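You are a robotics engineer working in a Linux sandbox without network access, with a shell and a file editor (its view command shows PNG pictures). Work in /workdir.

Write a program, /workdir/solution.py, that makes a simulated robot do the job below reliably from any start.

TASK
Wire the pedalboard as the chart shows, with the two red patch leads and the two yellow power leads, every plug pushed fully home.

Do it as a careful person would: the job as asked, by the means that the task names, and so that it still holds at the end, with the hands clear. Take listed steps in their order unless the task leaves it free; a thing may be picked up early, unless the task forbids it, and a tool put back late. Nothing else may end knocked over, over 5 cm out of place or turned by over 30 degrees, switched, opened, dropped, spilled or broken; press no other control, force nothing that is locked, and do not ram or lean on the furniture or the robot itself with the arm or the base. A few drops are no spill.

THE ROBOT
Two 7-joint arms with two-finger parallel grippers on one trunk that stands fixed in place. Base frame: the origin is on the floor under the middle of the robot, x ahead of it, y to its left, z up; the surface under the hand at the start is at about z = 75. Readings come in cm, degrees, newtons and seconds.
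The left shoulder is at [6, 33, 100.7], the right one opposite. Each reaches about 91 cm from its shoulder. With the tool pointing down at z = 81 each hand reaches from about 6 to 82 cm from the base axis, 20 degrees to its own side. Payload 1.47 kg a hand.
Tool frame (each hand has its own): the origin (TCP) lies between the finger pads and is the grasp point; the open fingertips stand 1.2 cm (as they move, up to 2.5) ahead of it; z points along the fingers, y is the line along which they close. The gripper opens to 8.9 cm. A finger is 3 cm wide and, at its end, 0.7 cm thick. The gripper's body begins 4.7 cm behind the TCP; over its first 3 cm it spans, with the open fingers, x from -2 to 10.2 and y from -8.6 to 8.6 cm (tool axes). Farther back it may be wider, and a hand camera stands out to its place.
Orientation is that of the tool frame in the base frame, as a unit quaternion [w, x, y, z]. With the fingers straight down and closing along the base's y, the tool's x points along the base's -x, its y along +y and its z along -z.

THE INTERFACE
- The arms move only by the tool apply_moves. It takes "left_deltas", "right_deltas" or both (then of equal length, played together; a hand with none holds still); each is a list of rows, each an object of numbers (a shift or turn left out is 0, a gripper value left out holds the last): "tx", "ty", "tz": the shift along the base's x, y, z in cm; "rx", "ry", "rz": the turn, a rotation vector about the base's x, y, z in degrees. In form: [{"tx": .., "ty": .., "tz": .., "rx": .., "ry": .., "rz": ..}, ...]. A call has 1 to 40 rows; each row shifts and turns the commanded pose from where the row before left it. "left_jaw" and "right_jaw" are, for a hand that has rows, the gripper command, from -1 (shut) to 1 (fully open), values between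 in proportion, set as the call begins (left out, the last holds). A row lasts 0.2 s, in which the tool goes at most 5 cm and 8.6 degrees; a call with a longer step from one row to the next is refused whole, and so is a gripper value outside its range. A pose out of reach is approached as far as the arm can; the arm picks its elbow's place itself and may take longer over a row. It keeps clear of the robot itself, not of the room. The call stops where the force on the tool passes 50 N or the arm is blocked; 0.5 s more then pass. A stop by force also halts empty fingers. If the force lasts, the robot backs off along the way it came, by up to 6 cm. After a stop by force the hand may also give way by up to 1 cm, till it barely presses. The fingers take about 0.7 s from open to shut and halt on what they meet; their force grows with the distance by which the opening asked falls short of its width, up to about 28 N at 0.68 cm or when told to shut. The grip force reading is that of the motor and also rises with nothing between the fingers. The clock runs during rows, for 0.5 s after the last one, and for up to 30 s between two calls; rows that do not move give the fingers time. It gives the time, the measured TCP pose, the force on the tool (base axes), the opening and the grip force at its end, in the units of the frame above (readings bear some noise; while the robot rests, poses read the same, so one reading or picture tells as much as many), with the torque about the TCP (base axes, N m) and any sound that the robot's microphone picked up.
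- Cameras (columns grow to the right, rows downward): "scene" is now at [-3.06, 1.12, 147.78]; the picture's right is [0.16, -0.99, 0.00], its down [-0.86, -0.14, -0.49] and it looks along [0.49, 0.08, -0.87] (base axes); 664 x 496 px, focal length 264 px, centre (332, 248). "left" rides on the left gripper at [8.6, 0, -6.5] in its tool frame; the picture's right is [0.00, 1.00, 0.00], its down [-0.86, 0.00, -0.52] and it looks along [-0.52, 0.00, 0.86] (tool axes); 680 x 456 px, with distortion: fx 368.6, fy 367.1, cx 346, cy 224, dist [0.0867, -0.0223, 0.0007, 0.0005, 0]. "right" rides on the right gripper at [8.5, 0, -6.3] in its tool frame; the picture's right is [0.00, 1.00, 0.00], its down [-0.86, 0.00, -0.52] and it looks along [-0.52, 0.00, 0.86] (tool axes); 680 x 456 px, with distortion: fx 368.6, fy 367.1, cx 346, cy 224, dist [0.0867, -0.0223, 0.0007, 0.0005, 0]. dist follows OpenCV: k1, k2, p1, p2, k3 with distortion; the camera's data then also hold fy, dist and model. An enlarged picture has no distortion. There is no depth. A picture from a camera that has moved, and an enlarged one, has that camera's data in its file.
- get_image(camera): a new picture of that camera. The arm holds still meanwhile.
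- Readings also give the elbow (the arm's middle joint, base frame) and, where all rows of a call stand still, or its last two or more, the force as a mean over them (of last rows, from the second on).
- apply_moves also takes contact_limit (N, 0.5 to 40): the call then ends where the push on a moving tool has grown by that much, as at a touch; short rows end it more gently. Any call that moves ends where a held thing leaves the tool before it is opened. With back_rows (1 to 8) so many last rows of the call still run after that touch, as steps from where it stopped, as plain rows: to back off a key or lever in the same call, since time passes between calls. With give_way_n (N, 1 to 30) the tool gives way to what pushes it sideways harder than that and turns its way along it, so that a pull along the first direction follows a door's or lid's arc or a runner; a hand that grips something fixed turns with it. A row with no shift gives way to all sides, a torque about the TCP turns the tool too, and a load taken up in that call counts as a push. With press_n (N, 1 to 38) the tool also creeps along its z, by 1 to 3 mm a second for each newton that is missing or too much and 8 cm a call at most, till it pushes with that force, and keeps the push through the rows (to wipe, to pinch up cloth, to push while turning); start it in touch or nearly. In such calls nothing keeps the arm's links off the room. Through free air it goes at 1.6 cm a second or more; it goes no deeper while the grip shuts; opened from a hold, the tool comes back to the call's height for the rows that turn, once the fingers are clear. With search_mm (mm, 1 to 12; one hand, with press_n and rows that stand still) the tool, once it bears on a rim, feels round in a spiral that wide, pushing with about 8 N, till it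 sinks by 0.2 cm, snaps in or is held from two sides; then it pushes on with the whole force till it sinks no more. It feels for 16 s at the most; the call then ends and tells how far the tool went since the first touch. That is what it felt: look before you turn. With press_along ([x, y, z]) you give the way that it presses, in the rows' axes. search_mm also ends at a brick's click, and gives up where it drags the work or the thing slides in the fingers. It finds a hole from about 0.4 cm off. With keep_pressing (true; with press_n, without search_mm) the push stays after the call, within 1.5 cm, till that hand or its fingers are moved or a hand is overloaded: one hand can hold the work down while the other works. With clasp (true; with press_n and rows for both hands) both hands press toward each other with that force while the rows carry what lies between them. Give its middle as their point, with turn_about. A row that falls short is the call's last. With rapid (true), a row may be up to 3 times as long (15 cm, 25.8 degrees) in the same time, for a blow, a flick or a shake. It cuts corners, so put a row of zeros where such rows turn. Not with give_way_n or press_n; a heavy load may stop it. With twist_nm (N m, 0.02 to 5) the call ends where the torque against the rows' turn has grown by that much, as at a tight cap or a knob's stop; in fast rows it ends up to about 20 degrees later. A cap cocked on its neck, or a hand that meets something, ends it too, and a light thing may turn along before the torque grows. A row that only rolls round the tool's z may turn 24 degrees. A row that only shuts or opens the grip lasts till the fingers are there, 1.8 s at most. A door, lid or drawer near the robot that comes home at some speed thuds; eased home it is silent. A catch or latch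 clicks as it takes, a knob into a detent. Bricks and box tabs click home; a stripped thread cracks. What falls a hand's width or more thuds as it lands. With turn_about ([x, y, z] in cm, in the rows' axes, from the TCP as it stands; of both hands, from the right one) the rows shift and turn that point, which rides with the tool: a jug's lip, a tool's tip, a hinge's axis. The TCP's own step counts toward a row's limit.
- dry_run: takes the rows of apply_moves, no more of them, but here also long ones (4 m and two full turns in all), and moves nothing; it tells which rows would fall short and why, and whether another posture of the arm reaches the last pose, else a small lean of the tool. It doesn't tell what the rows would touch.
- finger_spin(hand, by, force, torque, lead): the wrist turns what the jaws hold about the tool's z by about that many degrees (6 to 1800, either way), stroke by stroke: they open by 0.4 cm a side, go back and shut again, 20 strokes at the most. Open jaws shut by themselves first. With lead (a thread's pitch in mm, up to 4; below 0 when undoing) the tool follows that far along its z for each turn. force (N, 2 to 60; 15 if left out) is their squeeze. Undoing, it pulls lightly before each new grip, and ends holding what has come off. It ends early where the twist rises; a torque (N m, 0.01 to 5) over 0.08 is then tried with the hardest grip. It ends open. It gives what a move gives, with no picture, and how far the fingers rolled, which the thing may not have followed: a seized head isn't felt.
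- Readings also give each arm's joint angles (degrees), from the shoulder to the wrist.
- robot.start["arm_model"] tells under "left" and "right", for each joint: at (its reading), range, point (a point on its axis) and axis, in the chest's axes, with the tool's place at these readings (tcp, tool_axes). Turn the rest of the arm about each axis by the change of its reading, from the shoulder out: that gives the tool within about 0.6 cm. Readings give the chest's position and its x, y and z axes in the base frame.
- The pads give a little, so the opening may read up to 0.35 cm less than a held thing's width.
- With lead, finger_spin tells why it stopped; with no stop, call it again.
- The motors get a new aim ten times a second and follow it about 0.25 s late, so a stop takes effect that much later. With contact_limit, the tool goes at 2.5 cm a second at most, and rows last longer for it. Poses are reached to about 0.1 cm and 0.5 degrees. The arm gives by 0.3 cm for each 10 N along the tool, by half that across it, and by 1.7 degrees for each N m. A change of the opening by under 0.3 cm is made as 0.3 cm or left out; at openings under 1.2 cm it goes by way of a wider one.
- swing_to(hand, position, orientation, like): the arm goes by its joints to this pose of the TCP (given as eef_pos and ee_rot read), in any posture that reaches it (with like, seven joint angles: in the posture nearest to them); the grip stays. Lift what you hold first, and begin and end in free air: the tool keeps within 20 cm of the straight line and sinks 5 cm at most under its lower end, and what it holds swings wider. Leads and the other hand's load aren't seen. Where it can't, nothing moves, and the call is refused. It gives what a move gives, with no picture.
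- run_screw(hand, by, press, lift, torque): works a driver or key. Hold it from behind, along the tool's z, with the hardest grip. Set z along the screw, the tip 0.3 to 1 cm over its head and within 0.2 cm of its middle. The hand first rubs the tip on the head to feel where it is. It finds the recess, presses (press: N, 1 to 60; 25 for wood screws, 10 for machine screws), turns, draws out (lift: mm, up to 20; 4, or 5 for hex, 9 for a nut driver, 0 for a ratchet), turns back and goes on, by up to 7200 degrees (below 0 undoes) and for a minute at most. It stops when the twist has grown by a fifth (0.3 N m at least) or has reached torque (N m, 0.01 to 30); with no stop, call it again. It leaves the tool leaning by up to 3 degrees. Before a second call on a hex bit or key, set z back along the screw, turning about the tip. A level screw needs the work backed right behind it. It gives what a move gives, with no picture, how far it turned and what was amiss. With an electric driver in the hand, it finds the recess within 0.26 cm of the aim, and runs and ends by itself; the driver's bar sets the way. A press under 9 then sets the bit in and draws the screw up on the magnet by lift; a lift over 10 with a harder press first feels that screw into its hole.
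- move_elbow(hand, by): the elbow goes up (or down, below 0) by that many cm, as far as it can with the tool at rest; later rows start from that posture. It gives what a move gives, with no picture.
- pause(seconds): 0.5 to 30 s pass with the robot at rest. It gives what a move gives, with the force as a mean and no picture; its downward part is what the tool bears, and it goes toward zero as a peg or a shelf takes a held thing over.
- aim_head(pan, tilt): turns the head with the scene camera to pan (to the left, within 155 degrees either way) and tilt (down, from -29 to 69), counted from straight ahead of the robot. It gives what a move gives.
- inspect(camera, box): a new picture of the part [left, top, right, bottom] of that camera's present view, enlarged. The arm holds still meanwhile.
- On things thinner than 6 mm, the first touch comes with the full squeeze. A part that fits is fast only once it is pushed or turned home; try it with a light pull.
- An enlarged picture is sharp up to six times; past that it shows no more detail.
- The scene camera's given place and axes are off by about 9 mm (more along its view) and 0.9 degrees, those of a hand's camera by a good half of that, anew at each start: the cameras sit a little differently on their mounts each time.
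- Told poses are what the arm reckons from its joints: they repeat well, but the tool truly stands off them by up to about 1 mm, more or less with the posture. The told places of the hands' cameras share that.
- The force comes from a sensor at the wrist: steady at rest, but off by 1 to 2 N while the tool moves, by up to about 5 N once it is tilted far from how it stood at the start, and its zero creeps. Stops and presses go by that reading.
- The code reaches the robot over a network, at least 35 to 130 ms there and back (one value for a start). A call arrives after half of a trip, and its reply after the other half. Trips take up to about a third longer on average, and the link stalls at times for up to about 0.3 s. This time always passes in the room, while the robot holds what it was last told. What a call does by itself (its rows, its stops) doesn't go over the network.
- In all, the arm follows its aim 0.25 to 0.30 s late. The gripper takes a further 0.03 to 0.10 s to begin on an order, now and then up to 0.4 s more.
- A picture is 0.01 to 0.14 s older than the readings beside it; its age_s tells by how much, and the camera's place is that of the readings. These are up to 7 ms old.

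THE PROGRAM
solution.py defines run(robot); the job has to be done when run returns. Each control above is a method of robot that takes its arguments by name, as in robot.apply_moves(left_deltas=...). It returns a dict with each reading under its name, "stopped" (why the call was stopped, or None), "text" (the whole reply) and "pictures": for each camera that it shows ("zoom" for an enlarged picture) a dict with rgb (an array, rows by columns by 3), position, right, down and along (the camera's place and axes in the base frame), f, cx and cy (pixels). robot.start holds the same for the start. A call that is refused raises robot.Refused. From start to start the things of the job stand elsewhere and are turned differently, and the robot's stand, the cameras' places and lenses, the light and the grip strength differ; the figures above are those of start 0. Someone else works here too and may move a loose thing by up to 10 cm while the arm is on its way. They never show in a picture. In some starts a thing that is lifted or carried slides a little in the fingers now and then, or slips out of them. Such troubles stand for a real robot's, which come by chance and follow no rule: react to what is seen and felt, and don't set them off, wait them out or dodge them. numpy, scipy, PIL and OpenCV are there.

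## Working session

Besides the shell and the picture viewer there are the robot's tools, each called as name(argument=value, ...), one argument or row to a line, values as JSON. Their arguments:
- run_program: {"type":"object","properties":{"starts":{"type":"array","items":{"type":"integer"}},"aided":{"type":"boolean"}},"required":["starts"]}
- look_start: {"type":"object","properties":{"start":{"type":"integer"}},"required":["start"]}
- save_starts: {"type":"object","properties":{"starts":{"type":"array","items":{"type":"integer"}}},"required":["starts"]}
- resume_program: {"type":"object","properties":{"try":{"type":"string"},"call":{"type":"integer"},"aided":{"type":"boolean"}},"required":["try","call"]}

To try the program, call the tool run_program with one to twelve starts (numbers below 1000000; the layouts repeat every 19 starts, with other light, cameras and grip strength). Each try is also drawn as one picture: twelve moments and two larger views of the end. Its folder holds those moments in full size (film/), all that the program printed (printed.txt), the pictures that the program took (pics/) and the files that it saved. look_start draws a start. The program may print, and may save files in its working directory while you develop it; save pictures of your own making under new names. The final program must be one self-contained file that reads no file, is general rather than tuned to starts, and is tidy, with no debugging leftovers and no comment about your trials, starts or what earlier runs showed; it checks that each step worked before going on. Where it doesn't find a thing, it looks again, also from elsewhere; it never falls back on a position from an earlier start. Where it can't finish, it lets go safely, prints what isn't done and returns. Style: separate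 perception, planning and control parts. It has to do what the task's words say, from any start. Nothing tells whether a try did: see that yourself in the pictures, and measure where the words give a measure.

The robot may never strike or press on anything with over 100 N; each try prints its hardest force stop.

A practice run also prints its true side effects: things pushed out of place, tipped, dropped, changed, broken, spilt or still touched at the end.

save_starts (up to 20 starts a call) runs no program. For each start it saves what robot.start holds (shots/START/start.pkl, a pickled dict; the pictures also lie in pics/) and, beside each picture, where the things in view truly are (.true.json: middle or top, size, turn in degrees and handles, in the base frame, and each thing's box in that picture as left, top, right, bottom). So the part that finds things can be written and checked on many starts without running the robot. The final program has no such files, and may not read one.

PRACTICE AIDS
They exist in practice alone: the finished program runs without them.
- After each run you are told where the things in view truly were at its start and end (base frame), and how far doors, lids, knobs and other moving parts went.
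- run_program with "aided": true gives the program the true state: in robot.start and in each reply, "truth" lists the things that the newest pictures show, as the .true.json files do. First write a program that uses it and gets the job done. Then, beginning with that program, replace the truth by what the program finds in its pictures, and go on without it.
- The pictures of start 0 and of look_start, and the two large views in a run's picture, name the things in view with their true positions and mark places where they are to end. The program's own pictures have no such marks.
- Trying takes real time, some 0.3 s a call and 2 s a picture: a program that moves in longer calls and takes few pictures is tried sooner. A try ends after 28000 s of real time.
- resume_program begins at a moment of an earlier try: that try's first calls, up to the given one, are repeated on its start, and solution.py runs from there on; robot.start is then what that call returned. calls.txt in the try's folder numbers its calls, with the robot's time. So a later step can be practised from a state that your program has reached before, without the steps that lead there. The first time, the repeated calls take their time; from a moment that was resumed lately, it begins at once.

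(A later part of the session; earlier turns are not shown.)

```bash
cd /workdir && cat src/c_chart.py src/d_leads.py
```

```text
# ======================================================================================
# Perception: the chart
# ======================================================================================

def box_corners(mask, along):
    """Top left, top right, bottom right and bottom left corner of a box in a picture."""
    pixels = np.argwhere(mask)[:, ::-1].astype(float)
    right, down = pixels @ along, pixels @ np.array([-along[1], along[0]])
    return [pixels[np.argsort(a * right + b * down)[-4:]].mean(0)
            for a, b in ((-1, -1), (1, -1), (1, 1), (-1, 1))]


def flatten_chart(rgb):
    """The chart seen square on, 100 pixels from box to box, for each row of boxes in view."""
    flat_corners = np.array([(100 * k + x, y) for k in range(3)
                             for x, y in ((6, 10), (94, 10), (94, 90), (6, 90))], float)
    blobs = [[(np.argwhere(blob).mean(0)[::-1], blob) for blob in group]
             for group in colour_blobs(rgb, 600)]
    for row in itertools.product(*blobs):
        orange, blue, green = (middle for middle, _ in row)
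        if gap(orange + green, 2 * blue) < 0.15 * gap(orange, green):
            corners = np.concatenate([box_corners(blob, unit(green - orange)) for _, blob in row])
            to_flat, _ = cv2.findHomography(corners, flat_corners)
            if to_flat is not None:
                yield cv2.warpPerspective(white_balanced(rgb), to_flat, (420, 200))


def drawn_links(flat):
    """The pairs of sockets that a wire of their kind's colour joins: down, across and up."""
    hue, saturation, value = cv2.split(cv2.cvtColor(flat, cv2.COLOR_RGB2HSV))
    inked = (saturation > 0.45) & (value > 60)
    wires = {JACK: inked & ((hue < 12) | (hue > 340)), POWER: inked & (hue > 38) & (hue < 68)}
    columns = {name: round(200 - place * 100 / PEDAL_PITCH) for name, (place, _) in SOCKETS.items()}
    top = 98

    def unbroken(run):
        return ndimage.maximum_filter1d(run, 11).all() and run.mean() > 0.75

    links = []
    for a, b in itertools.combinations(SOCKETS, 2):
        kind = SOCKETS[a][1]
        if kind is SOCKETS[b][1]:
            wire = ndimage.maximum_filter(wires[kind], 3)
            drops = [wire[:, columns[name] - 6:columns[name] + 7].any(1) for name in (a, b)]
            if any(unbroken(wire[row, columns[a]:columns[b]])
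                   and all(unbroken(drop[top:row]) for drop in drops) for row in range(108, 168)):
                links.append((a, b))
    return links


def read_chart(rgb):
    """The four pairs of sockets that the chart joins, or None where it can't be read."""
    for flat in flatten_chart(rgb):
        links = drawn_links(flat)
        ends = {name for link in links for name in link}
        if len(links) == 4 and all(sum(SOCKETS[n][1] is kind for n in ends) == 4 for kind in KINDS):
            return links
    return None


# ======================================================================================
# Perception: plugs and cables
# ======================================================================================

def ramp(value, none, full):
    return np.clip((value - none) / (full - none), 0, 1)


class TableMap:
    """The table as seen from above in some views, laid out on a grid in the board's frame.

    Its layers tell for each cell how surely it shows red cable, yellow cable, anything else that
    stands out from the top (`solid`), and whether the bare top lies there or round about (`top`).
    """

    def __init__(self, views, board, u_range, v_range, step):
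        self.board, self.step = board, step
        self.corner = np.array([u_range[0], v_range[0]])
        u, v = np.arange(*u_range, step), np.arange(*v_range, step)
        self.points = board.at(u[:, None], v[None, :], 0.45)
        self.layers = {name: np.zeros(self.points.shape[:2], np.float32)
                       for name in ("red", "yellow", "solid", "top", "seen")}
        best = np.full(self.points.shape[:2], 2.0)
        for view in views:
            margin = view.margin(self.points)
            better = margin > best
            if better.sum() > 100:
                best[better] = margin[better]
                for name, layer in self._classify(view.sample(self.points), margin > 0).items():
                    self.layers[name][better] = layer[better]

    def _classify(self, rgb, seen):
        small = cv2.resize(rgb, None, fx=self.step / 0.3, fy=self.step / 0.3,
                           interpolation=cv2.INTER_AREA)
        ground = cv2.resize(cv2.medianBlur(small.astype(np.uint8), 23), rgb.shape[1::-1])
        clear = int(np.clip((4.0 - self.corner[0]) / self.step, 0, len(ground) - 1))
        ground = ground.astype(np.float32)[np.maximum(np.arange(len(ground)), clear)]
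        usual = np.median(rgb[seen], axis=0)
        floor = 0.12 * max(usual.mean(), 50)
        r, g, b = np.moveaxis(np.log(cv2.GaussianBlur(rgb, (0, 0), 0.6) + floor)
                              - np.log(ground + floor), -1, 0)
        red = ramp(r - g, 0.3, 0.6) * ramp(r, -0.6, -0.3) * ramp(g - b, 0.6, 0.3)
        yellow = ramp(g - b, 0.3, 0.6) * ramp(g, -0.45, -0.15) * ramp(r - g, 0.35, 0.15)
        contrast = np.maximum(abs(r + g + b) / 3 / 0.42, (b - r) / 0.26)
        solid = ramp(contrast, 0.5, 1.0) * (1 - np.maximum(red, yellow))
        top = ground.mean(-1) > 0.45 * usual.mean()
        return {"red": red, "yellow": yellow, "solid": solid, "top": top, "seen": seen}

    def cells(self, points):
        return (self.board.local(points)[..., :2] - self.corner) / self.step

    def look_up(self, layer, points):
        """The values of a layer, given as an array or by name, at points; 0 off the map."""
        layer = self.layers[layer] if isinstance(layer, str) else layer
        return ndimage.map_coordinates(layer, np.moveaxis(self.cells(points), -1, 0), order=0)


def patch(along, across):
    """Sample places on both sides of a plug's axis, as (along, across) from its neck."""
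    return np.array([(a, sign * c) for a in along for c in across for sign in (1, -1)])


def plug_match(table, kind, necks, yaws):
    """How well the map shows a plug (0 to 1) for each pair of a neck and a yaw."""
    forward, sideways = heading(yaws)[:, None], heading(yaws + 90)[:, None]

    def share(layer, places):
        points = necks[:, None] + places[:, :1] * forward + places[:, 1:] * sideways
        return table.look_up(layer, points).mean(1)

    front, tip = kind.barrel, kind.barrel + kind.shaft
    barrel, shaft = np.linspace(0.3, front - 0.25, 7), np.linspace(front + 0.2, tip - 0.15, 5)
    boot = share(kind.colour, patch((-1.1, -0.8, -0.5, -0.2), (0.1,))) ** 0.5
    boot *= share(kind.colour, patch((-0.45, -0.3, -0.15), (0.72 * kind.boot_radius,)))
    body = share("solid", patch(barrel, (0.2 * kind.radius, 0.65 * kind.radius)))
    pin = share("solid", patch(shaft, (0.05, 0.18)))
    spill = share(kind.colour, patch((0.12, 0.3), (0.1, 0.3)))
    flanks = share("solid", np.r_[patch(barrel, (kind.radius + 0.25,)), patch(shaft, (0.6,)),
                                  patch((tip + 0.4, tip + 0.8), (0.0, 0.3))])
    return boot * body ** 0.7 * (0.6 + 0.4 * pin) * (1 - 0.7 * spill) * (1 - 0.7 * flanks)


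def find_plugs(table, kind, eye):
    """The plugs that lie on the map with their scores, best first; `eye` is the camera's place."""
    stride = max(1, round(0.16 / table.step))
    coloured = table.layers[kind.colour] > 0.5
    reach = round(0.3 / table.step)
    ends = (ndimage.binary_dilation(coloured, iterations=stride)
            & (ndimage.uniform_filter(table.layers["solid"], 2 * reach + 1) > 0.2))
    necks = table.points[::stride, ::stride][ends[::stride, ::stride]]
    turns = np.arange(0.0, 360.0, 10.0)
    necks, yaws = np.repeat(necks, len(turns), axis=0), np.tile(turns, len(necks))
    scores = plug_match(table, kind, necks, yaws)
    fine = np.array(list(itertools.product(*[np.linspace(-1, 1, 9)] * 3)))
    found = []
    while len(found) < 8 and len(scores) and scores.max() > 0.2:
        best = scores.argmax()
        near_necks = necks[best] + fine * [0.24, 0.24, 0]
        near_yaws = yaws[best] + fine[:, 2] * 10
        match = plug_match(table, kind, near_necks, near_yaws)
        weight = np.maximum(match - 0.93 * match.max(), 1e-9)
        neck, yaw = weight @ near_necks / weight.sum(), weight @ near_yaws / weight.sum()
        ray = eye - neck
        neck = neck + ray * (table.board.table + kind.radius - neck[2]) / ray[2]
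        found.append((match.max(), Plug(kind, neck, heading(yaw))))
        scores[(gap(necks, necks[best]) < 0.7)
               | ((gap(necks, necks[best]) < 1.6) & (abs(wrap(yaws - yaw)) < 100)
                  & (abs((necks - necks[best]) @ heading(yaw + 90)) < 0.7))] = 0
    return sorted(found, key=lambda entry: -entry[0])


def follow_cable(table, support, start, yaw, length):
    """Beam search along a cable; for each half centimetre, the places, yaws, costs and parents."""
    turns = np.array([-30.0, -19, -11, -5, 0, 5, 11, 19, 30])
    places, yaws, totals = np.tile(start, (3, 1)), yaw + np.array([-12.0, 0, 12]), np.zeros(3)
    steps = [(places, yaws, totals, None)]
    for _ in range(int(2 * length)):
        parents = np.repeat(np.arange(len(yaws)), len(turns))
        turn = np.tile(turns, len(yaws))
        yaws = yaws[parents] + turn
        places = places[parents] + 0.5 * heading(yaws)
        totals = totals[parents] + 1 - table.look_up(support, places) + (turn / 30) ** 2
        order = np.argsort(totals)
        cell = np.round(np.c_[places[order, :2] / 0.2, yaws[order] % 360 / 10]) @ [1e6, 1e2, 1]
        keep = order[np.sort(np.unique(cell, return_index=True)[1])[:700]]
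        places, yaws, totals = places[keep], yaws[keep], totals[keep]
        steps.append((places, yaws, totals, parents[keep]))
    return steps


def traced_path(steps, step, index):
    path = []
    for places, _, _, parents in steps[step::-1]:
        path.append(places[index])
        index = None if parents is None else parents[index]
    return np.array(path[::-1])


def same_plug(a, b):
    if a.socket or b.socket:
        return a.socket == b.socket
    return a.kind is b.kind and gap(a.neck, b.neck) < 1.0 and a.axis @ b.axis > 0.9


def raised_cable(path, plugs, view, board):
    """A path on the map as a cable in space: it comes down from each socket to the table."""
    along = np.arange(len(path)) / 2
    height = np.full(len(path), 0.2)
    for plug, run in zip(plugs, (along, along[::-1])):
        if plug.socket:
            droop = np.cos(np.pi / 2 * np.minimum(run / 16, 1)) ** 2
            height = np.maximum(height, SOCKET_HEIGHT * droop)
    return view.onto(path, board.table + height[:, None])


def join_plugs(table, view, plugs, known):
    """Sort plugs of one kind into leads by following their cables; `known` are earlier leads."""
    if not plugs:
        return []
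    kind = plugs[0].kind
    own = ndimage.gaussian_filter(table.layers[kind.colour], 0.12 / table.step)
    cover = np.maximum.reduce([table.layers[name] for name in ("red", "yellow", "solid")])
    cover = ndimage.maximum_filter(cover * (table.layers[kind.colour] < 0.2), 3)
    support = np.maximum(np.minimum(own / 0.65, 1), 0.55 * cover)
    level = table.points[0, 0, 2]
    starts = [view.onto(plug.tail, level) for plug in plugs]
    yaws = [yaw_of(start - view.onto(plug.neck, level)) for start, plug in zip(starts, plugs)]
    beams = [follow_cable(table, support, start, yaw, 1.2 * kind.cable)
             for start, yaw in zip(starts, yaws)]
    owners = [next((lead for lead in known if any(same_plug(plug, old) for old in lead.plugs)), None)
              for plug in plugs]

    def route(i, j):
        options = []
        for step, (places, headings, totals, _) in enumerate(beams[i]):
            total = totals + 3 * gap(places, starts[j]) + abs(wrap(headings - yaws[j] + 180)) / 45
            misfit = max(0.0, abs(step / 2 / kind.cable - 0.97) - 0.12)
            options.append((total.min() + 20 * misfit, step, total.argmin()))
        total, step, index = min(options)
        return total, traced_path(beams[i], step, index)

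    def open_route(i):
        step = min(range(int(2 * kind.cable)), key=lambda k: beams[i][k][2][0] - 0.45 * k)
        return traced_path(beams[i], step, 0)

    gains, paths = {}, {}
    for i, j in itertools.combinations(range(len(plugs)), 2):
        (there, path), (back, way_back) = route(i, j), route(j, i)
        paths[i, j] = path if there <= back else way_back[::-1]
        gains[i, j] = 0.7 * kind.cable - min(there, back)
        if owners[i] and owners[i] is owners[j]:
            gains[i, j] += 100 if len(owners[i].sockets) == 2 else 8
        elif any(owner and len(owner.plugs) == 2 for owner in (owners[i], owners[j])):
            gains[i, j] -= 4 if owners[i] and owners[j] else 1
    choices = [()] + [(pair,) for pair in paths] + [
        (a, b) for a, b in itertools.combinations(paths, 2) if not set(a) & set(b)]
    pairs = max(choices, key=lambda choice: sum(gains[pair] for pair in choice))
    groups = [([plugs[i], plugs[j]], paths[i, j]) for i, j in pairs]
    groups += [([plug], open_route(i)) for i, plug in enumerate(plugs)
               if not any(i in pair for pair in pairs)]
    return [Lead(kind, ends, raised_cable(path, ends, view, table.board)) for ends, path in groups]


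def plug_in_socket(board, name, proud=0.0):
    """The plug that sits in a socket and stands out by `proud` more than when fully home."""
    kind = SOCKETS[name][1]
    return Plug(kind, board.socket(name) - (kind.barrel + proud) * board.inward, board.inward, name)


def standing_proud(table, view, name):
    """How far the plug in a socket is short of home, by its boot; None where none shows."""
    kind, level = SOCKETS[name][1], table.points[0, 0, 2]
    step = 0.04
    offsets = np.arange(-1.6, kind.shaft + 1.0, step)
    crest = plug_in_socket(table.board, name).at(-offsets) + UP * kind.boot_radius
    across = heading(table.board.yaw + 90) * np.array([-0.1, 0, 0.1])[:, None, None]
    colour = table.look_up(kind.colour, view.onto(crest + across, level)).mean(0)
    window = int(0.8 / step)
    rise = np.convolve(colour, np.r_[np.ones(window), -np.ones(window)], "same") / window
    rise[:window] = rise[-window:] = 0
    return offsets[rise.argmax()] - step / 2 if rise.max() > 0.6 else None


@dataclass
class Survey:
    """All that one round of pictures from the head shows."""
    board: Board
    table: TableMap
    leads: list
    proud: dict

    def lead_in(self, socket):
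        return next((lead for lead in self.leads if socket in lead.sockets), None)


def survey_table(views, board, known):
    """Find every plug, loose or in a socket, and the cables between them."""
    table = TableMap(views, board, (-4.0, 33.0), (-42.0, 42.0), 0.08)
    view = views[0]
    empty = {name for each in views for name in find_sockets(each, board, 0.4)}
    filled = {name for lead in known for name in lead.sockets}
    proud = {name: standing_proud(table, view, name) for name in SOCKETS if name not in empty}
    proud = {name: by for name, by in proud.items() if by is not None or name in filled}
    leads, taken = [], []
    for kind in KINDS:
        plugs = [plug_in_socket(board, name, proud[name] or 0.0)
                 for name in proud if SOCKETS[name][1] is kind]
        taken += [view.onto(plug.at(np.linspace(-2, 3, 11)), board.table) for plug in plugs]
        for score, plug in find_plugs(table, kind, view.position):
            middle = plug.at(kind.barrel / 2)
            if (len(plugs) < 4 and score > 0.5 and board.local(plug.neck)[0] > 1.0
                    and all(gap(points, middle).min() > 0.7 for points in taken)):
                plugs.append(plug)
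                taken.append(plug.at(np.linspace(0, kind.barrel + kind.shaft, 13)))
        leads += join_plugs(table, view, plugs, known)
    return Survey(board, table, leads, proud)


def close_look(view, board, plug):
    """The plug as a hand's camera shows it near the place expected, or None."""
    u, v, _ = board.local(plug.at(1.5))
    table = TableMap([view], board, (u - 8, u + 8), (v - 8, v + 8), 0.05)
    near = [seen for score, seen in find_plugs(table, plug.kind, view.position)
            if score > 0.4 and gap(seen.neck, plug.neck) < 1.2 and seen.axis @ plug.axis > 0.93]
    return near[0] if near else None


def plug_outline(kind, necks, axes, eye, nudge=0.0):
    """Points along the edges that a held plug shows from the side, moved along them by `nudge`."""
    necks, axes = necks[:, None], axes[:, None]
    ball = kind.barrel + kind.shaft - kind.shaft_radius
    side = unit(np.cross(axes, necks - eye))
    forward = unit(np.cross(necks + ball * axes - eye, side))

    def flanks(start, end, radii, count):
        share = np.linspace(0, 1, count)[:, None] + nudge
        middle = necks + (start + share * (end - start)) * axes
        radius = radii[0] + share * (radii[1] - radii[0])
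        return [middle + radius * side, middle - radius * side]

    def arc(along, radius, middle, spread, count):
        angle = np.radians(np.linspace(-spread, spread, count))[:, None] + nudge
        return [necks + along * axes + radius * (np.cos(angle) * middle + np.sin(angle) * side)]

    waist = (kind.boot_radius + kind.boot_end) / 2
    return np.concatenate(
        flanks(kind.barrel + 0.3, ball, [kind.shaft_radius] * 2, 10)
        + arc(ball, kind.shaft_radius, forward, 75, 13)
        + flanks(-kind.boot / 2, -kind.boot, (waist, kind.boot_end), 4)
        + arc(-kind.boot, kind.boot_end, np.cross(axes, side), 60, 5)
        + flanks(-kind.boot - 0.1, -kind.boot - 0.6, [kind.cable_radius] * 2, 4), axis=1)


def held_plug(view, offset, pose, expected):
    """Fit the plug in a hand's fingers to a picture from the side, and give the fit's strength.

    Both plugs are in the tool's frame, where the pads leave it free to slide and to pitch.
    `offset` is how far, in pixels, things show from where they are reckoned to be.
    """
    kind, scale = expected.kind, view.focal[0] / np.linalg.norm(pose.position - view.position)
    smooth = cv2.GaussianBlur(np.sqrt(view.rgb.astype(np.float32) + 4), (0, 0), 0.03 * scale)
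    gx, gy = (cv2.Sobel(smooth, -1, *order) * scale / 400 for order in ((1, 0), (0, 1)))
    norm = (gx * gx + gy * gy).sum(-1) ** 0.85 + 0.02
    even, odd = (gx * gx - gy * gy).sum(-1) / norm, (2 * gx * gy).sum(-1) / norm
    lever = kind.barrel - GRIP_SETBACK

    def plugs(changes):
        axes = Rotation.from_euler("y", changes[:, 2:], degrees=True).apply(expected.axis)
        return expected.at(lever) + changes[:, [0, 0, 1]] * [1, 0, 1] - lever * axes, axes

    def strength(changes):
        necks, axes = plugs(changes)
        necks, axes = pose.position + necks @ pose.axes.T, axes @ pose.axes.T
        here, on = (view.project(plug_outline(kind, necks, axes, view.position, nudge)) + offset
                    for nudge in (0.0, 0.02))
        angle = 2 * np.arctan2(on[..., 0] - here[..., 0], here[..., 1] - on[..., 1])
        at = [here[..., 1], here[..., 0]]
        return (ndimage.map_coordinates(even, at, order=1) * np.cos(angle)
                + ndimage.map_coordinates(odd, at, order=1) * np.sin(angle)).mean(1)

    play = np.array([0.6, 0.45, 9.0])
    random = np.random.default_rng(0)
    changes = random.normal(size=(9000, 3)) * play * random.uniform(0.2, 1.3, (9000, 1))
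    for shrink in 0.2 * 0.6 ** np.arange(6):
        merit = strength(changes) - 0.03 * np.log1p(((changes / (0.5 * play)) ** 2).sum(1))
        best = changes[np.argsort(-merit)[:80]]
        changes = np.r_[best, best.repeat(12, axis=0) + random.normal(size=(960, 3)) * play * shrink]
    necks, axes = plugs(best[:1])
    return Plug(kind, necks[0], axes[0]), strength(best[:1])[0]
```

```bash
cd /workdir && cat src/e_plan.py
```

```text
# ======================================================================================
# Planning: which plug next, with which hand, and by which way
# ======================================================================================

SHOULDERS = {hand: np.array([6.0, 33.0 * SIDE[hand], 100.7]) for hand in HANDS}
PARKED = {hand: Pose(np.array([30.0, 48.0 * SIDE[hand], 108.0]), 60.0 * SIDE[hand])
          for hand in HANDS}
HOVER_HEIGHT = 13.5       # of the TCP: the fingertips pass over the knobs
TIP_CLEARANCE = 0.1       # between the fingertips and the table in a grasp
STAND_OFF = 3.0           # between a plug's tip and its socket before it goes in

# Points on the hand, with the fingers nearly shut: toward the camera, across, above the tips.
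HAND_POINTS = np.array(
    [(x, side * y, h) for h, depth, y in ((0, 1.5, 2.1), (3, 1.6, 3.3), (5, 2.0, 4.3), (7.2, 2.0, 4.7))
     for x in (-depth, 0, depth) for side in (-1, -0.5, 0, 0.5, 1)]
    + [(x, y, 7.4) for x in (4, 6, 8, 10.3) for y in (-2.6, 0, 2.6)])


@dataclass
class Grasp:
    """A hand's pose on a plug or a cable, and how wide its fingers come down."""
    hand: str
    pose: Pose
    opening: float
    cost: float


@dataclass
class Insertion:
    """Take a loose plug and put it into a socket; `way` leads from the lift to above the socket."""
    lead: Lead
    plug: Plug
    socket: str
    grasp: Grasp
    way: list
    cost: float

    @property
    def poses(self):
        return [hover_over(self.grasp.pose), self.grasp.pose] + self.way


@dataclass
class Tow:
    """Take a lead by its cable and draw its plug to where the fingers can get at it."""
    lead: Lead
    grasp: Grasp
    goal: Pose
    cost: float

    @property
    def poses(self):
        return [hover_over(self.grasp.pose), self.grasp.pose, self.goal, hover_over(self.goal)]


def hover_over(grasp_pose):
    return grasp_pose.shifted(UP * (HOVER_HEIGHT - FINGER_REACH - TIP_CLEARANCE))


def grasp_pose(board, point, yaw):
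    return Pose(np.r_[point[:2], board.table + FINGER_REACH + TIP_CLEARANCE], yaw)


def grip_point(plug):
    return plug.at(plug.kind.barrel - GRIP_SETBACK)


def strain(hand, pose):
    """How awkward a pose is for an arm: 0 at ease, 1 at about its limit."""
    distance = gap(pose.position, SHOULDERS[hand])
    furthest = np.interp(pose.position[2], (85, 105, 120), (71, 64, 52))
    twist = abs(pose.yaw + 40 * SIDE[hand])
    return max(0.0, (distance - furthest + 14) / 14, (32 - distance) / 10, (twist - 110) / 55)


def wrist_yaws(hand, yaw):
    """The yaws within a wrist's range that lay the fingers along a line at that angle."""
    return [turn for turn in wrap(yaw) + 180.0 * np.arange(-2, 3)
            if abs(turn + 40 * SIDE[hand]) < 175]


def board_clearance(survey, pose):
    """Least distance between a hand that stands on the table and the board with its plugs."""
    points = (pose.position - UP * FINGER_REACH + HAND_POINTS[:, :1] * heading(pose.yaw)
              + HAND_POINTS[:, 1:2] * heading(pose.yaw + 90) + HAND_POINTS[:, 2:] * UP)
    u, v, h = survey.board.local(points).T
    least = np.maximum(u - 0.3, abs(v) - BOARD_HALF_LENGTH).min()
    for name in survey.proud:
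        place, kind = SOCKETS[name]
        least = min(least, np.maximum.reduce([u - kind.barrel - kind.boot, abs(v - place) - kind.radius,
                                              h - SOCKET_HEIGHT - kind.radius]).min())
    return least


def clutter(survey, without=None, near=None, spare=0.0):
    """Points on all leads, with their radii; left out are a lead, or its part round a point."""
    parts = [np.zeros((0, 4))]
    for lead in survey.leads:
        ends = [np.c_[plug.at(along), np.where((along < 0) | (along > lead.kind.barrel),
                                               lead.kind.shaft_radius, lead.kind.radius)]
                for plug in lead.plugs
                for along in [np.arange(-lead.kind.boot, lead.kind.barrel + lead.kind.shaft, 0.4)]]
        chain = np.concatenate([ends[0][::-1], np.c_[lead.cable, np.full(len(lead.cable), 0.2)]]
                               + ends[1:])
        if lead is without:
            if near is None:
                continue
            run = np.r_[0, np.cumsum(gap(chain[1:], chain[:-1]))]
            chain = chain[abs(run - run[np.linalg.norm(chain[:, :3] - near, axis=1).argmin()]) > spare]
        parts.append(chain)
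    return np.concatenate(parts)


def finger_room(things, point, yaw, opening):
    """Least distance between things and the patch that the fingers come down on and sweep."""
    offsets = things[:, :3] - point
    along = abs(offsets @ heading(yaw)) - FINGER_HALF_WIDTH
    across = abs(offsets @ heading(yaw + 90)) - opening / 2 - FINGER_THICKNESS
    outside = np.hypot(np.maximum(along, 0), np.maximum(across, 0))
    return np.min(outside + np.minimum(np.maximum(along, across), 0) - things[:, 3], initial=5.0)


def grasps_at(survey, things, point, yaw, radius):
    """The ways to put the fingers round something that lies along `yaw` at a point."""
    opening = 2 * radius + (1.4 if finger_room(things, point, yaw, 2 * radius + 1.4) > 0.3 else 0.8)
    room = finger_room(things, point, yaw, opening)
    if room < 0.05:
        return []
    grasps = []
    for hand in HANDS:
        for turn in wrist_yaws(hand, yaw):
            pose = grasp_pose(survey.board, point, turn)
            margin = board_clearance(survey, pose)
            if margin > 0.4 and strain(hand, pose) < 1.3:
                cost = 3 * ramp(room, 1.0, 0.0) + 2 * ramp(margin, 1.5, 0.4)
                grasps.append(Grasp(hand, pose, opening, cost + 3 * strain(hand, pose) ** 2))
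    return grasps


def plug_grasps(survey, lead, plug):
    things = clutter(survey, lead, grip_point(plug), plug.kind.shaft + GRIP_SETBACK + 0.5)
    return grasps_at(survey, things, grip_point(plug), yaw_of(plug.axis), plug.kind.radius)


def plug_in_hand(plug, pose):
    """A plug in the frame of the tool that has shut on it, centred between the pads."""
    neck, axis = (plug.neck - pose.position) @ pose.axes, plug.axis @ pose.axes
    return Plug(plug.kind, neck * [1, 0, 1], unit(axis * [1, 0, 1]))


def aimed_pose(board, socket, held, yaw, distance):
    """The tool pose that points a held plug straight at a socket, its tip that far from it."""
    facing = np.sign(held.axis[0])
    pose = Pose(np.zeros(3), yaw + wrap(board.yaw + 90 * (1 - facing) - yaw),
                facing * np.degrees(np.arcsin(held.axis[2])))
    return pose.shifted(board.socket(socket) - distance * board.inward - pose.place(held).tip)


def winding(lead, plug):
    """How far a lead turns in all, from its other end to this plug's tip (left is positive)."""
    path = np.r_[lead.cable_from(plug)[::-1], [plug.tip]]
    return wrap(np.diff(yaw_of(np.diff(path, axis=0)))).sum()


VARIANT = [0]
def laying_way(survey, lead, socket, curl, grasp, aimed):
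    """Poses that lift a whole patch lead and lay its other plug out on a free part of the table."""
    board = survey.board
    trail, drop = 9.5, 28.5
    u, dv = [(8, 20), (13, 18), (14, -16)][VARIANT[0]]
    spot = board.at(u, SOCKETS[socket][0] + curl * dv)
    above = replace(aimed, position=spot + (trail * board.inward if u > 10 else 6 * board.inward) + UP * (drop + 4))
    lifted = grasp.pose.at_height(above.position[2] - 8)
    low = aimed.at_height(board.table + HOVER_HEIGHT)
    return 3 * strain(grasp.hand, above) ** 2 + 2 * (curl * dv * (SOCKETS[socket][0] - 6.2) < 0), [lifted, above, above.shifted(-4 * UP)]


def swept_room(survey, lead, points):
    """How far the other loose leads lie outside the patch that holds a lead and some points."""
    hull = cv2.convexHull(np.r_[lead.cable, points][:, :2].astype(np.float32))
    return min((-cv2.pointPolygonTest(hull, (float(x), float(y)), True)
                for other in survey.leads if other is not lead and not other.sockets
                for x, y, _ in np.r_[other.cable[::3], [plug.tip for plug in other.plugs]]), default=9.0)


def insertions(survey, lead, plug, socket, mate):
    """The ways to put that plug into `socket`, where the lead's other end belongs in `mate`."""
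    board = survey.board
    for grasp in plug_grasps(survey, lead, plug):
        held = plug_in_hand(plug, grasp.pose)
        facing = np.sign(held.axis[0])
        aimed = aimed_pose(board, socket, held, -40.0 * SIDE[grasp.hand], STAND_OFF)
        home = aimed.shifted(board.inward * (STAND_OFF + plug.kind.shaft))
        if strain(grasp.hand, home) > 1.3:
            continue
        cost = grasp.cost + 3 * strain(grasp.hand, home) ** 2 + (facing < 0) * 3
        cost += gap(plug.neck, aimed.position) / 15
        way = [hover_over(grasp.pose), aimed.at_height(board.table + HOVER_HEIGHT)]
        curl = np.sign(winding(lead, plug))
        if lead.sockets:
            extra = 3.0 * (abs(winding(lead, plug) + aimed.yaw - grasp.pose.yaw) > 360)
        elif plug.kind is JACK:
            extra, way = laying_way(survey, lead, socket, curl, grasp, aimed)
        else:
            extra = 2.0 * (curl * (SOCKETS[mate][0] - SOCKETS[socket][0]) < 0)
            extra += 16 * ramp(swept_room(survey, lead, board.at([8, 26], SOCKETS[socket][0])), 0, -8)
            extra += 0.3 * max(board.local(end.neck)[0] - board.local(plug.neck)[0] for end in lead.plugs)
        yield Insertion(lead, plug, socket, grasp, way + [aimed, home], cost + extra)


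def tows(survey, lead, plug, socket):
    """The ways to draw a plug by its cable to a free place in reach of a hand that can plug it."""
    board, cable = survey.board, lead.cable_from(plug)
    others = clutter(survey, lead)
    anchor = next((end.tail for end in lead.plugs if end.socket), None)
    for index in range(4, min(len(cable) - 4, 30)):
        point, run = cable[index], index / 2
        yaw = yaw_of(cable[index - 2] - cable[index + 2])
        if point[2] > board.table + 2.5 or not survey.table.look_up("top", point[None]).all():
            continue
        grasps = grasps_at(survey, clutter(survey, lead, point, 2.4), point, yaw, 0.3)
        if not grasps:
            continue
        goals = []
        for u, v in itertools.product(np.arange(9.0, 25.0, 1.5), np.arange(-27.0, 26.0, 1.5)):
            shift = (board.at(u, v) - grip_point(plug)) * [1, 1, 0]
            body = plug.at(np.linspace(-2, plug.kind.barrel + plug.kind.shaft, 5)) + shift
            hold = point + shift
            slack = np.inf if anchor is None else lead.kind.cable - run - gap(hold, anchor)
            if 3 < np.linalg.norm(shift) < 22 and slack > 3 and board.local(hold)[0] > 7 and (
                    survey.table.look_up("top", np.r_[body, [hold]] - 2 * board.inward).all()):
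                room = np.min(gap(others[:, None], np.r_[body[:4], [hold]]), initial=5.0)
                ease = min(max(strain(hand, Pose(p, -40.0 * SIDE[hand]))
                               for p in (body[2], board.socket(socket))) for hand in HANDS)
                pushing = max(0.0, shift @ plug.axis)
                goals.append((6 * ramp(room, 4.5, 0.5) + 4 * ramp(ease, 0.5, 1.0) + 0.2 * pushing
                              + 0.12 * np.linalg.norm(shift) + 0.3 * max(0.0, 13 - u), shift))
        for cost, shift in sorted(goals, key=lambda goal: goal[0])[:3]:
            for grasp in grasps:
                goal = grasp.pose.shifted(shift)
                if board_clearance(survey, goal) > 1:
                    yield Tow(lead, grasp, goal,
                              cost + grasp.cost + 0.5 * run + 3 * strain(grasp.hand, goal) ** 2)


def open_links(survey, links):
    """The links not yet made, short ones first so that the long leads come to lie on top."""
    def made(link):
        lead = survey.lead_in(link[0])
        return lead is not None and set(lead.sockets) == set(link)

    return sorted((link for link in links if not made(link)),
                  key=lambda link: round(abs(SOCKETS[link[0]][0] - SOCKETS[link[1]][0])))


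def wanted_moves(survey, links):
    """What may be plugged next, as (lead, plug, socket, the other end's socket, extra cost)."""
    todo = open_links(survey, links)
    for a, b in todo:
        for socket, mate in ((a, b), (b, a)):
            lead = survey.lead_in(mate)
            if lead and socket not in survey.proud:
                return [(lead, plug, socket, mate, 0.0) for plug in lead.plugs if not plug.socket]
    if not todo:
        return []
    kind = SOCKETS[todo[0][0]][1]
    todo = [link for link in todo if SOCKETS[link[0]][1] is kind]
    leads = [lead for lead in survey.leads if lead.kind is kind and not lead.sockets]

    def haul(lead, link):
        return gap(lead.cable.mean(0), sum(survey.board.socket(name) for name in link) / 2) ** 2 / 100

    moves = []
    for link in todo if kind is JACK else todo[:1]:
        for lead in leads:
            rest = min((haul(other, second) for other in leads if other is not lead
                        for second in todo if second != link), default=0.0)
            moves += [(lead, plug, socket, mate, haul(lead, link) + rest)
                      for plug in lead.plugs for socket, mate in (link, link[::-1])]
    least = min((move[-1] for move in moves), default=0.0)
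    return [(*move[:-1], move[-1] - least) for move in moves]


def next_steps(survey, links, failures):
    """The steps worth trying now, best first; `failures` are (hand, pose) of grasps that failed."""
    def cost(step):
        return step.cost + 4 * sum(
            hand == step.grasp.hand and gap(pose.position, step.grasp.pose.position) < 1.5
            for hand, pose in failures)

    moves = wanted_moves(survey, links)
    steps = [replace(step, cost=step.cost + extra) for lead, plug, socket, mate, extra in moves
             for step in insertions(survey, lead, plug, socket, mate)]
    bar = 12
    yield from sorted((step for step in steps if cost(step) < bar), key=cost)
    wanted = {plug: (lead, socket) for lead, plug, socket, _, _ in sorted(moves, key=lambda m: -m[-1])}
    yield from sorted((step for plug, (lead, socket) in wanted.items()
                       for step in tows(survey, lead, plug, socket)), key=cost)[:12]
    yield from sorted((step for step in steps if cost(step) >= bar), key=cost)


def viewing_pose(target, yaw, tilt, distance):
    """The tool pose from which the hand's camera looks at a point from that distance."""
    axes = Pose(target, yaw, tilt).axes
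    camera = target - distance * axes @ np.array([-0.52, 0.0, 0.86])
    return Pose(camera - axes @ CAMERA, yaw, tilt)


def watching_pose(board, hand, socket):
    """The pose from which the free hand sees a socket and the plug before it from the side."""
    side = SIDE[hand]
    pose = Pose(board.at(18.0, SOCKETS[socket][0] + 28.5 * side, SOCKET_HEIGHT + 19.0),
                board.yaw + 90 * side, -20.0)
    return pose.shifted(-pose.axes @ CAMERA)


def calibration_pose(board, hand, number):
    """One of six poses from which a hand's camera sees the sockets from different sides."""
    along, turn, tilt, distance = ((0, 0, -25, 30), (0, 0, -22, 19), (3, 45, -15, 20),
                                   (3, -15, -15, 20), (-5, 0, -2, 24), (0, 25, -30, 24))[number]
    side = SIDE[hand]
    middle = np.clip(10 * side - board.y / 2, -16, 16)
    return viewing_pose(board.at(0, middle + along * side, SOCKET_HEIGHT),
                        board.yaw + (turn - 180) * side, tilt, distance)
```

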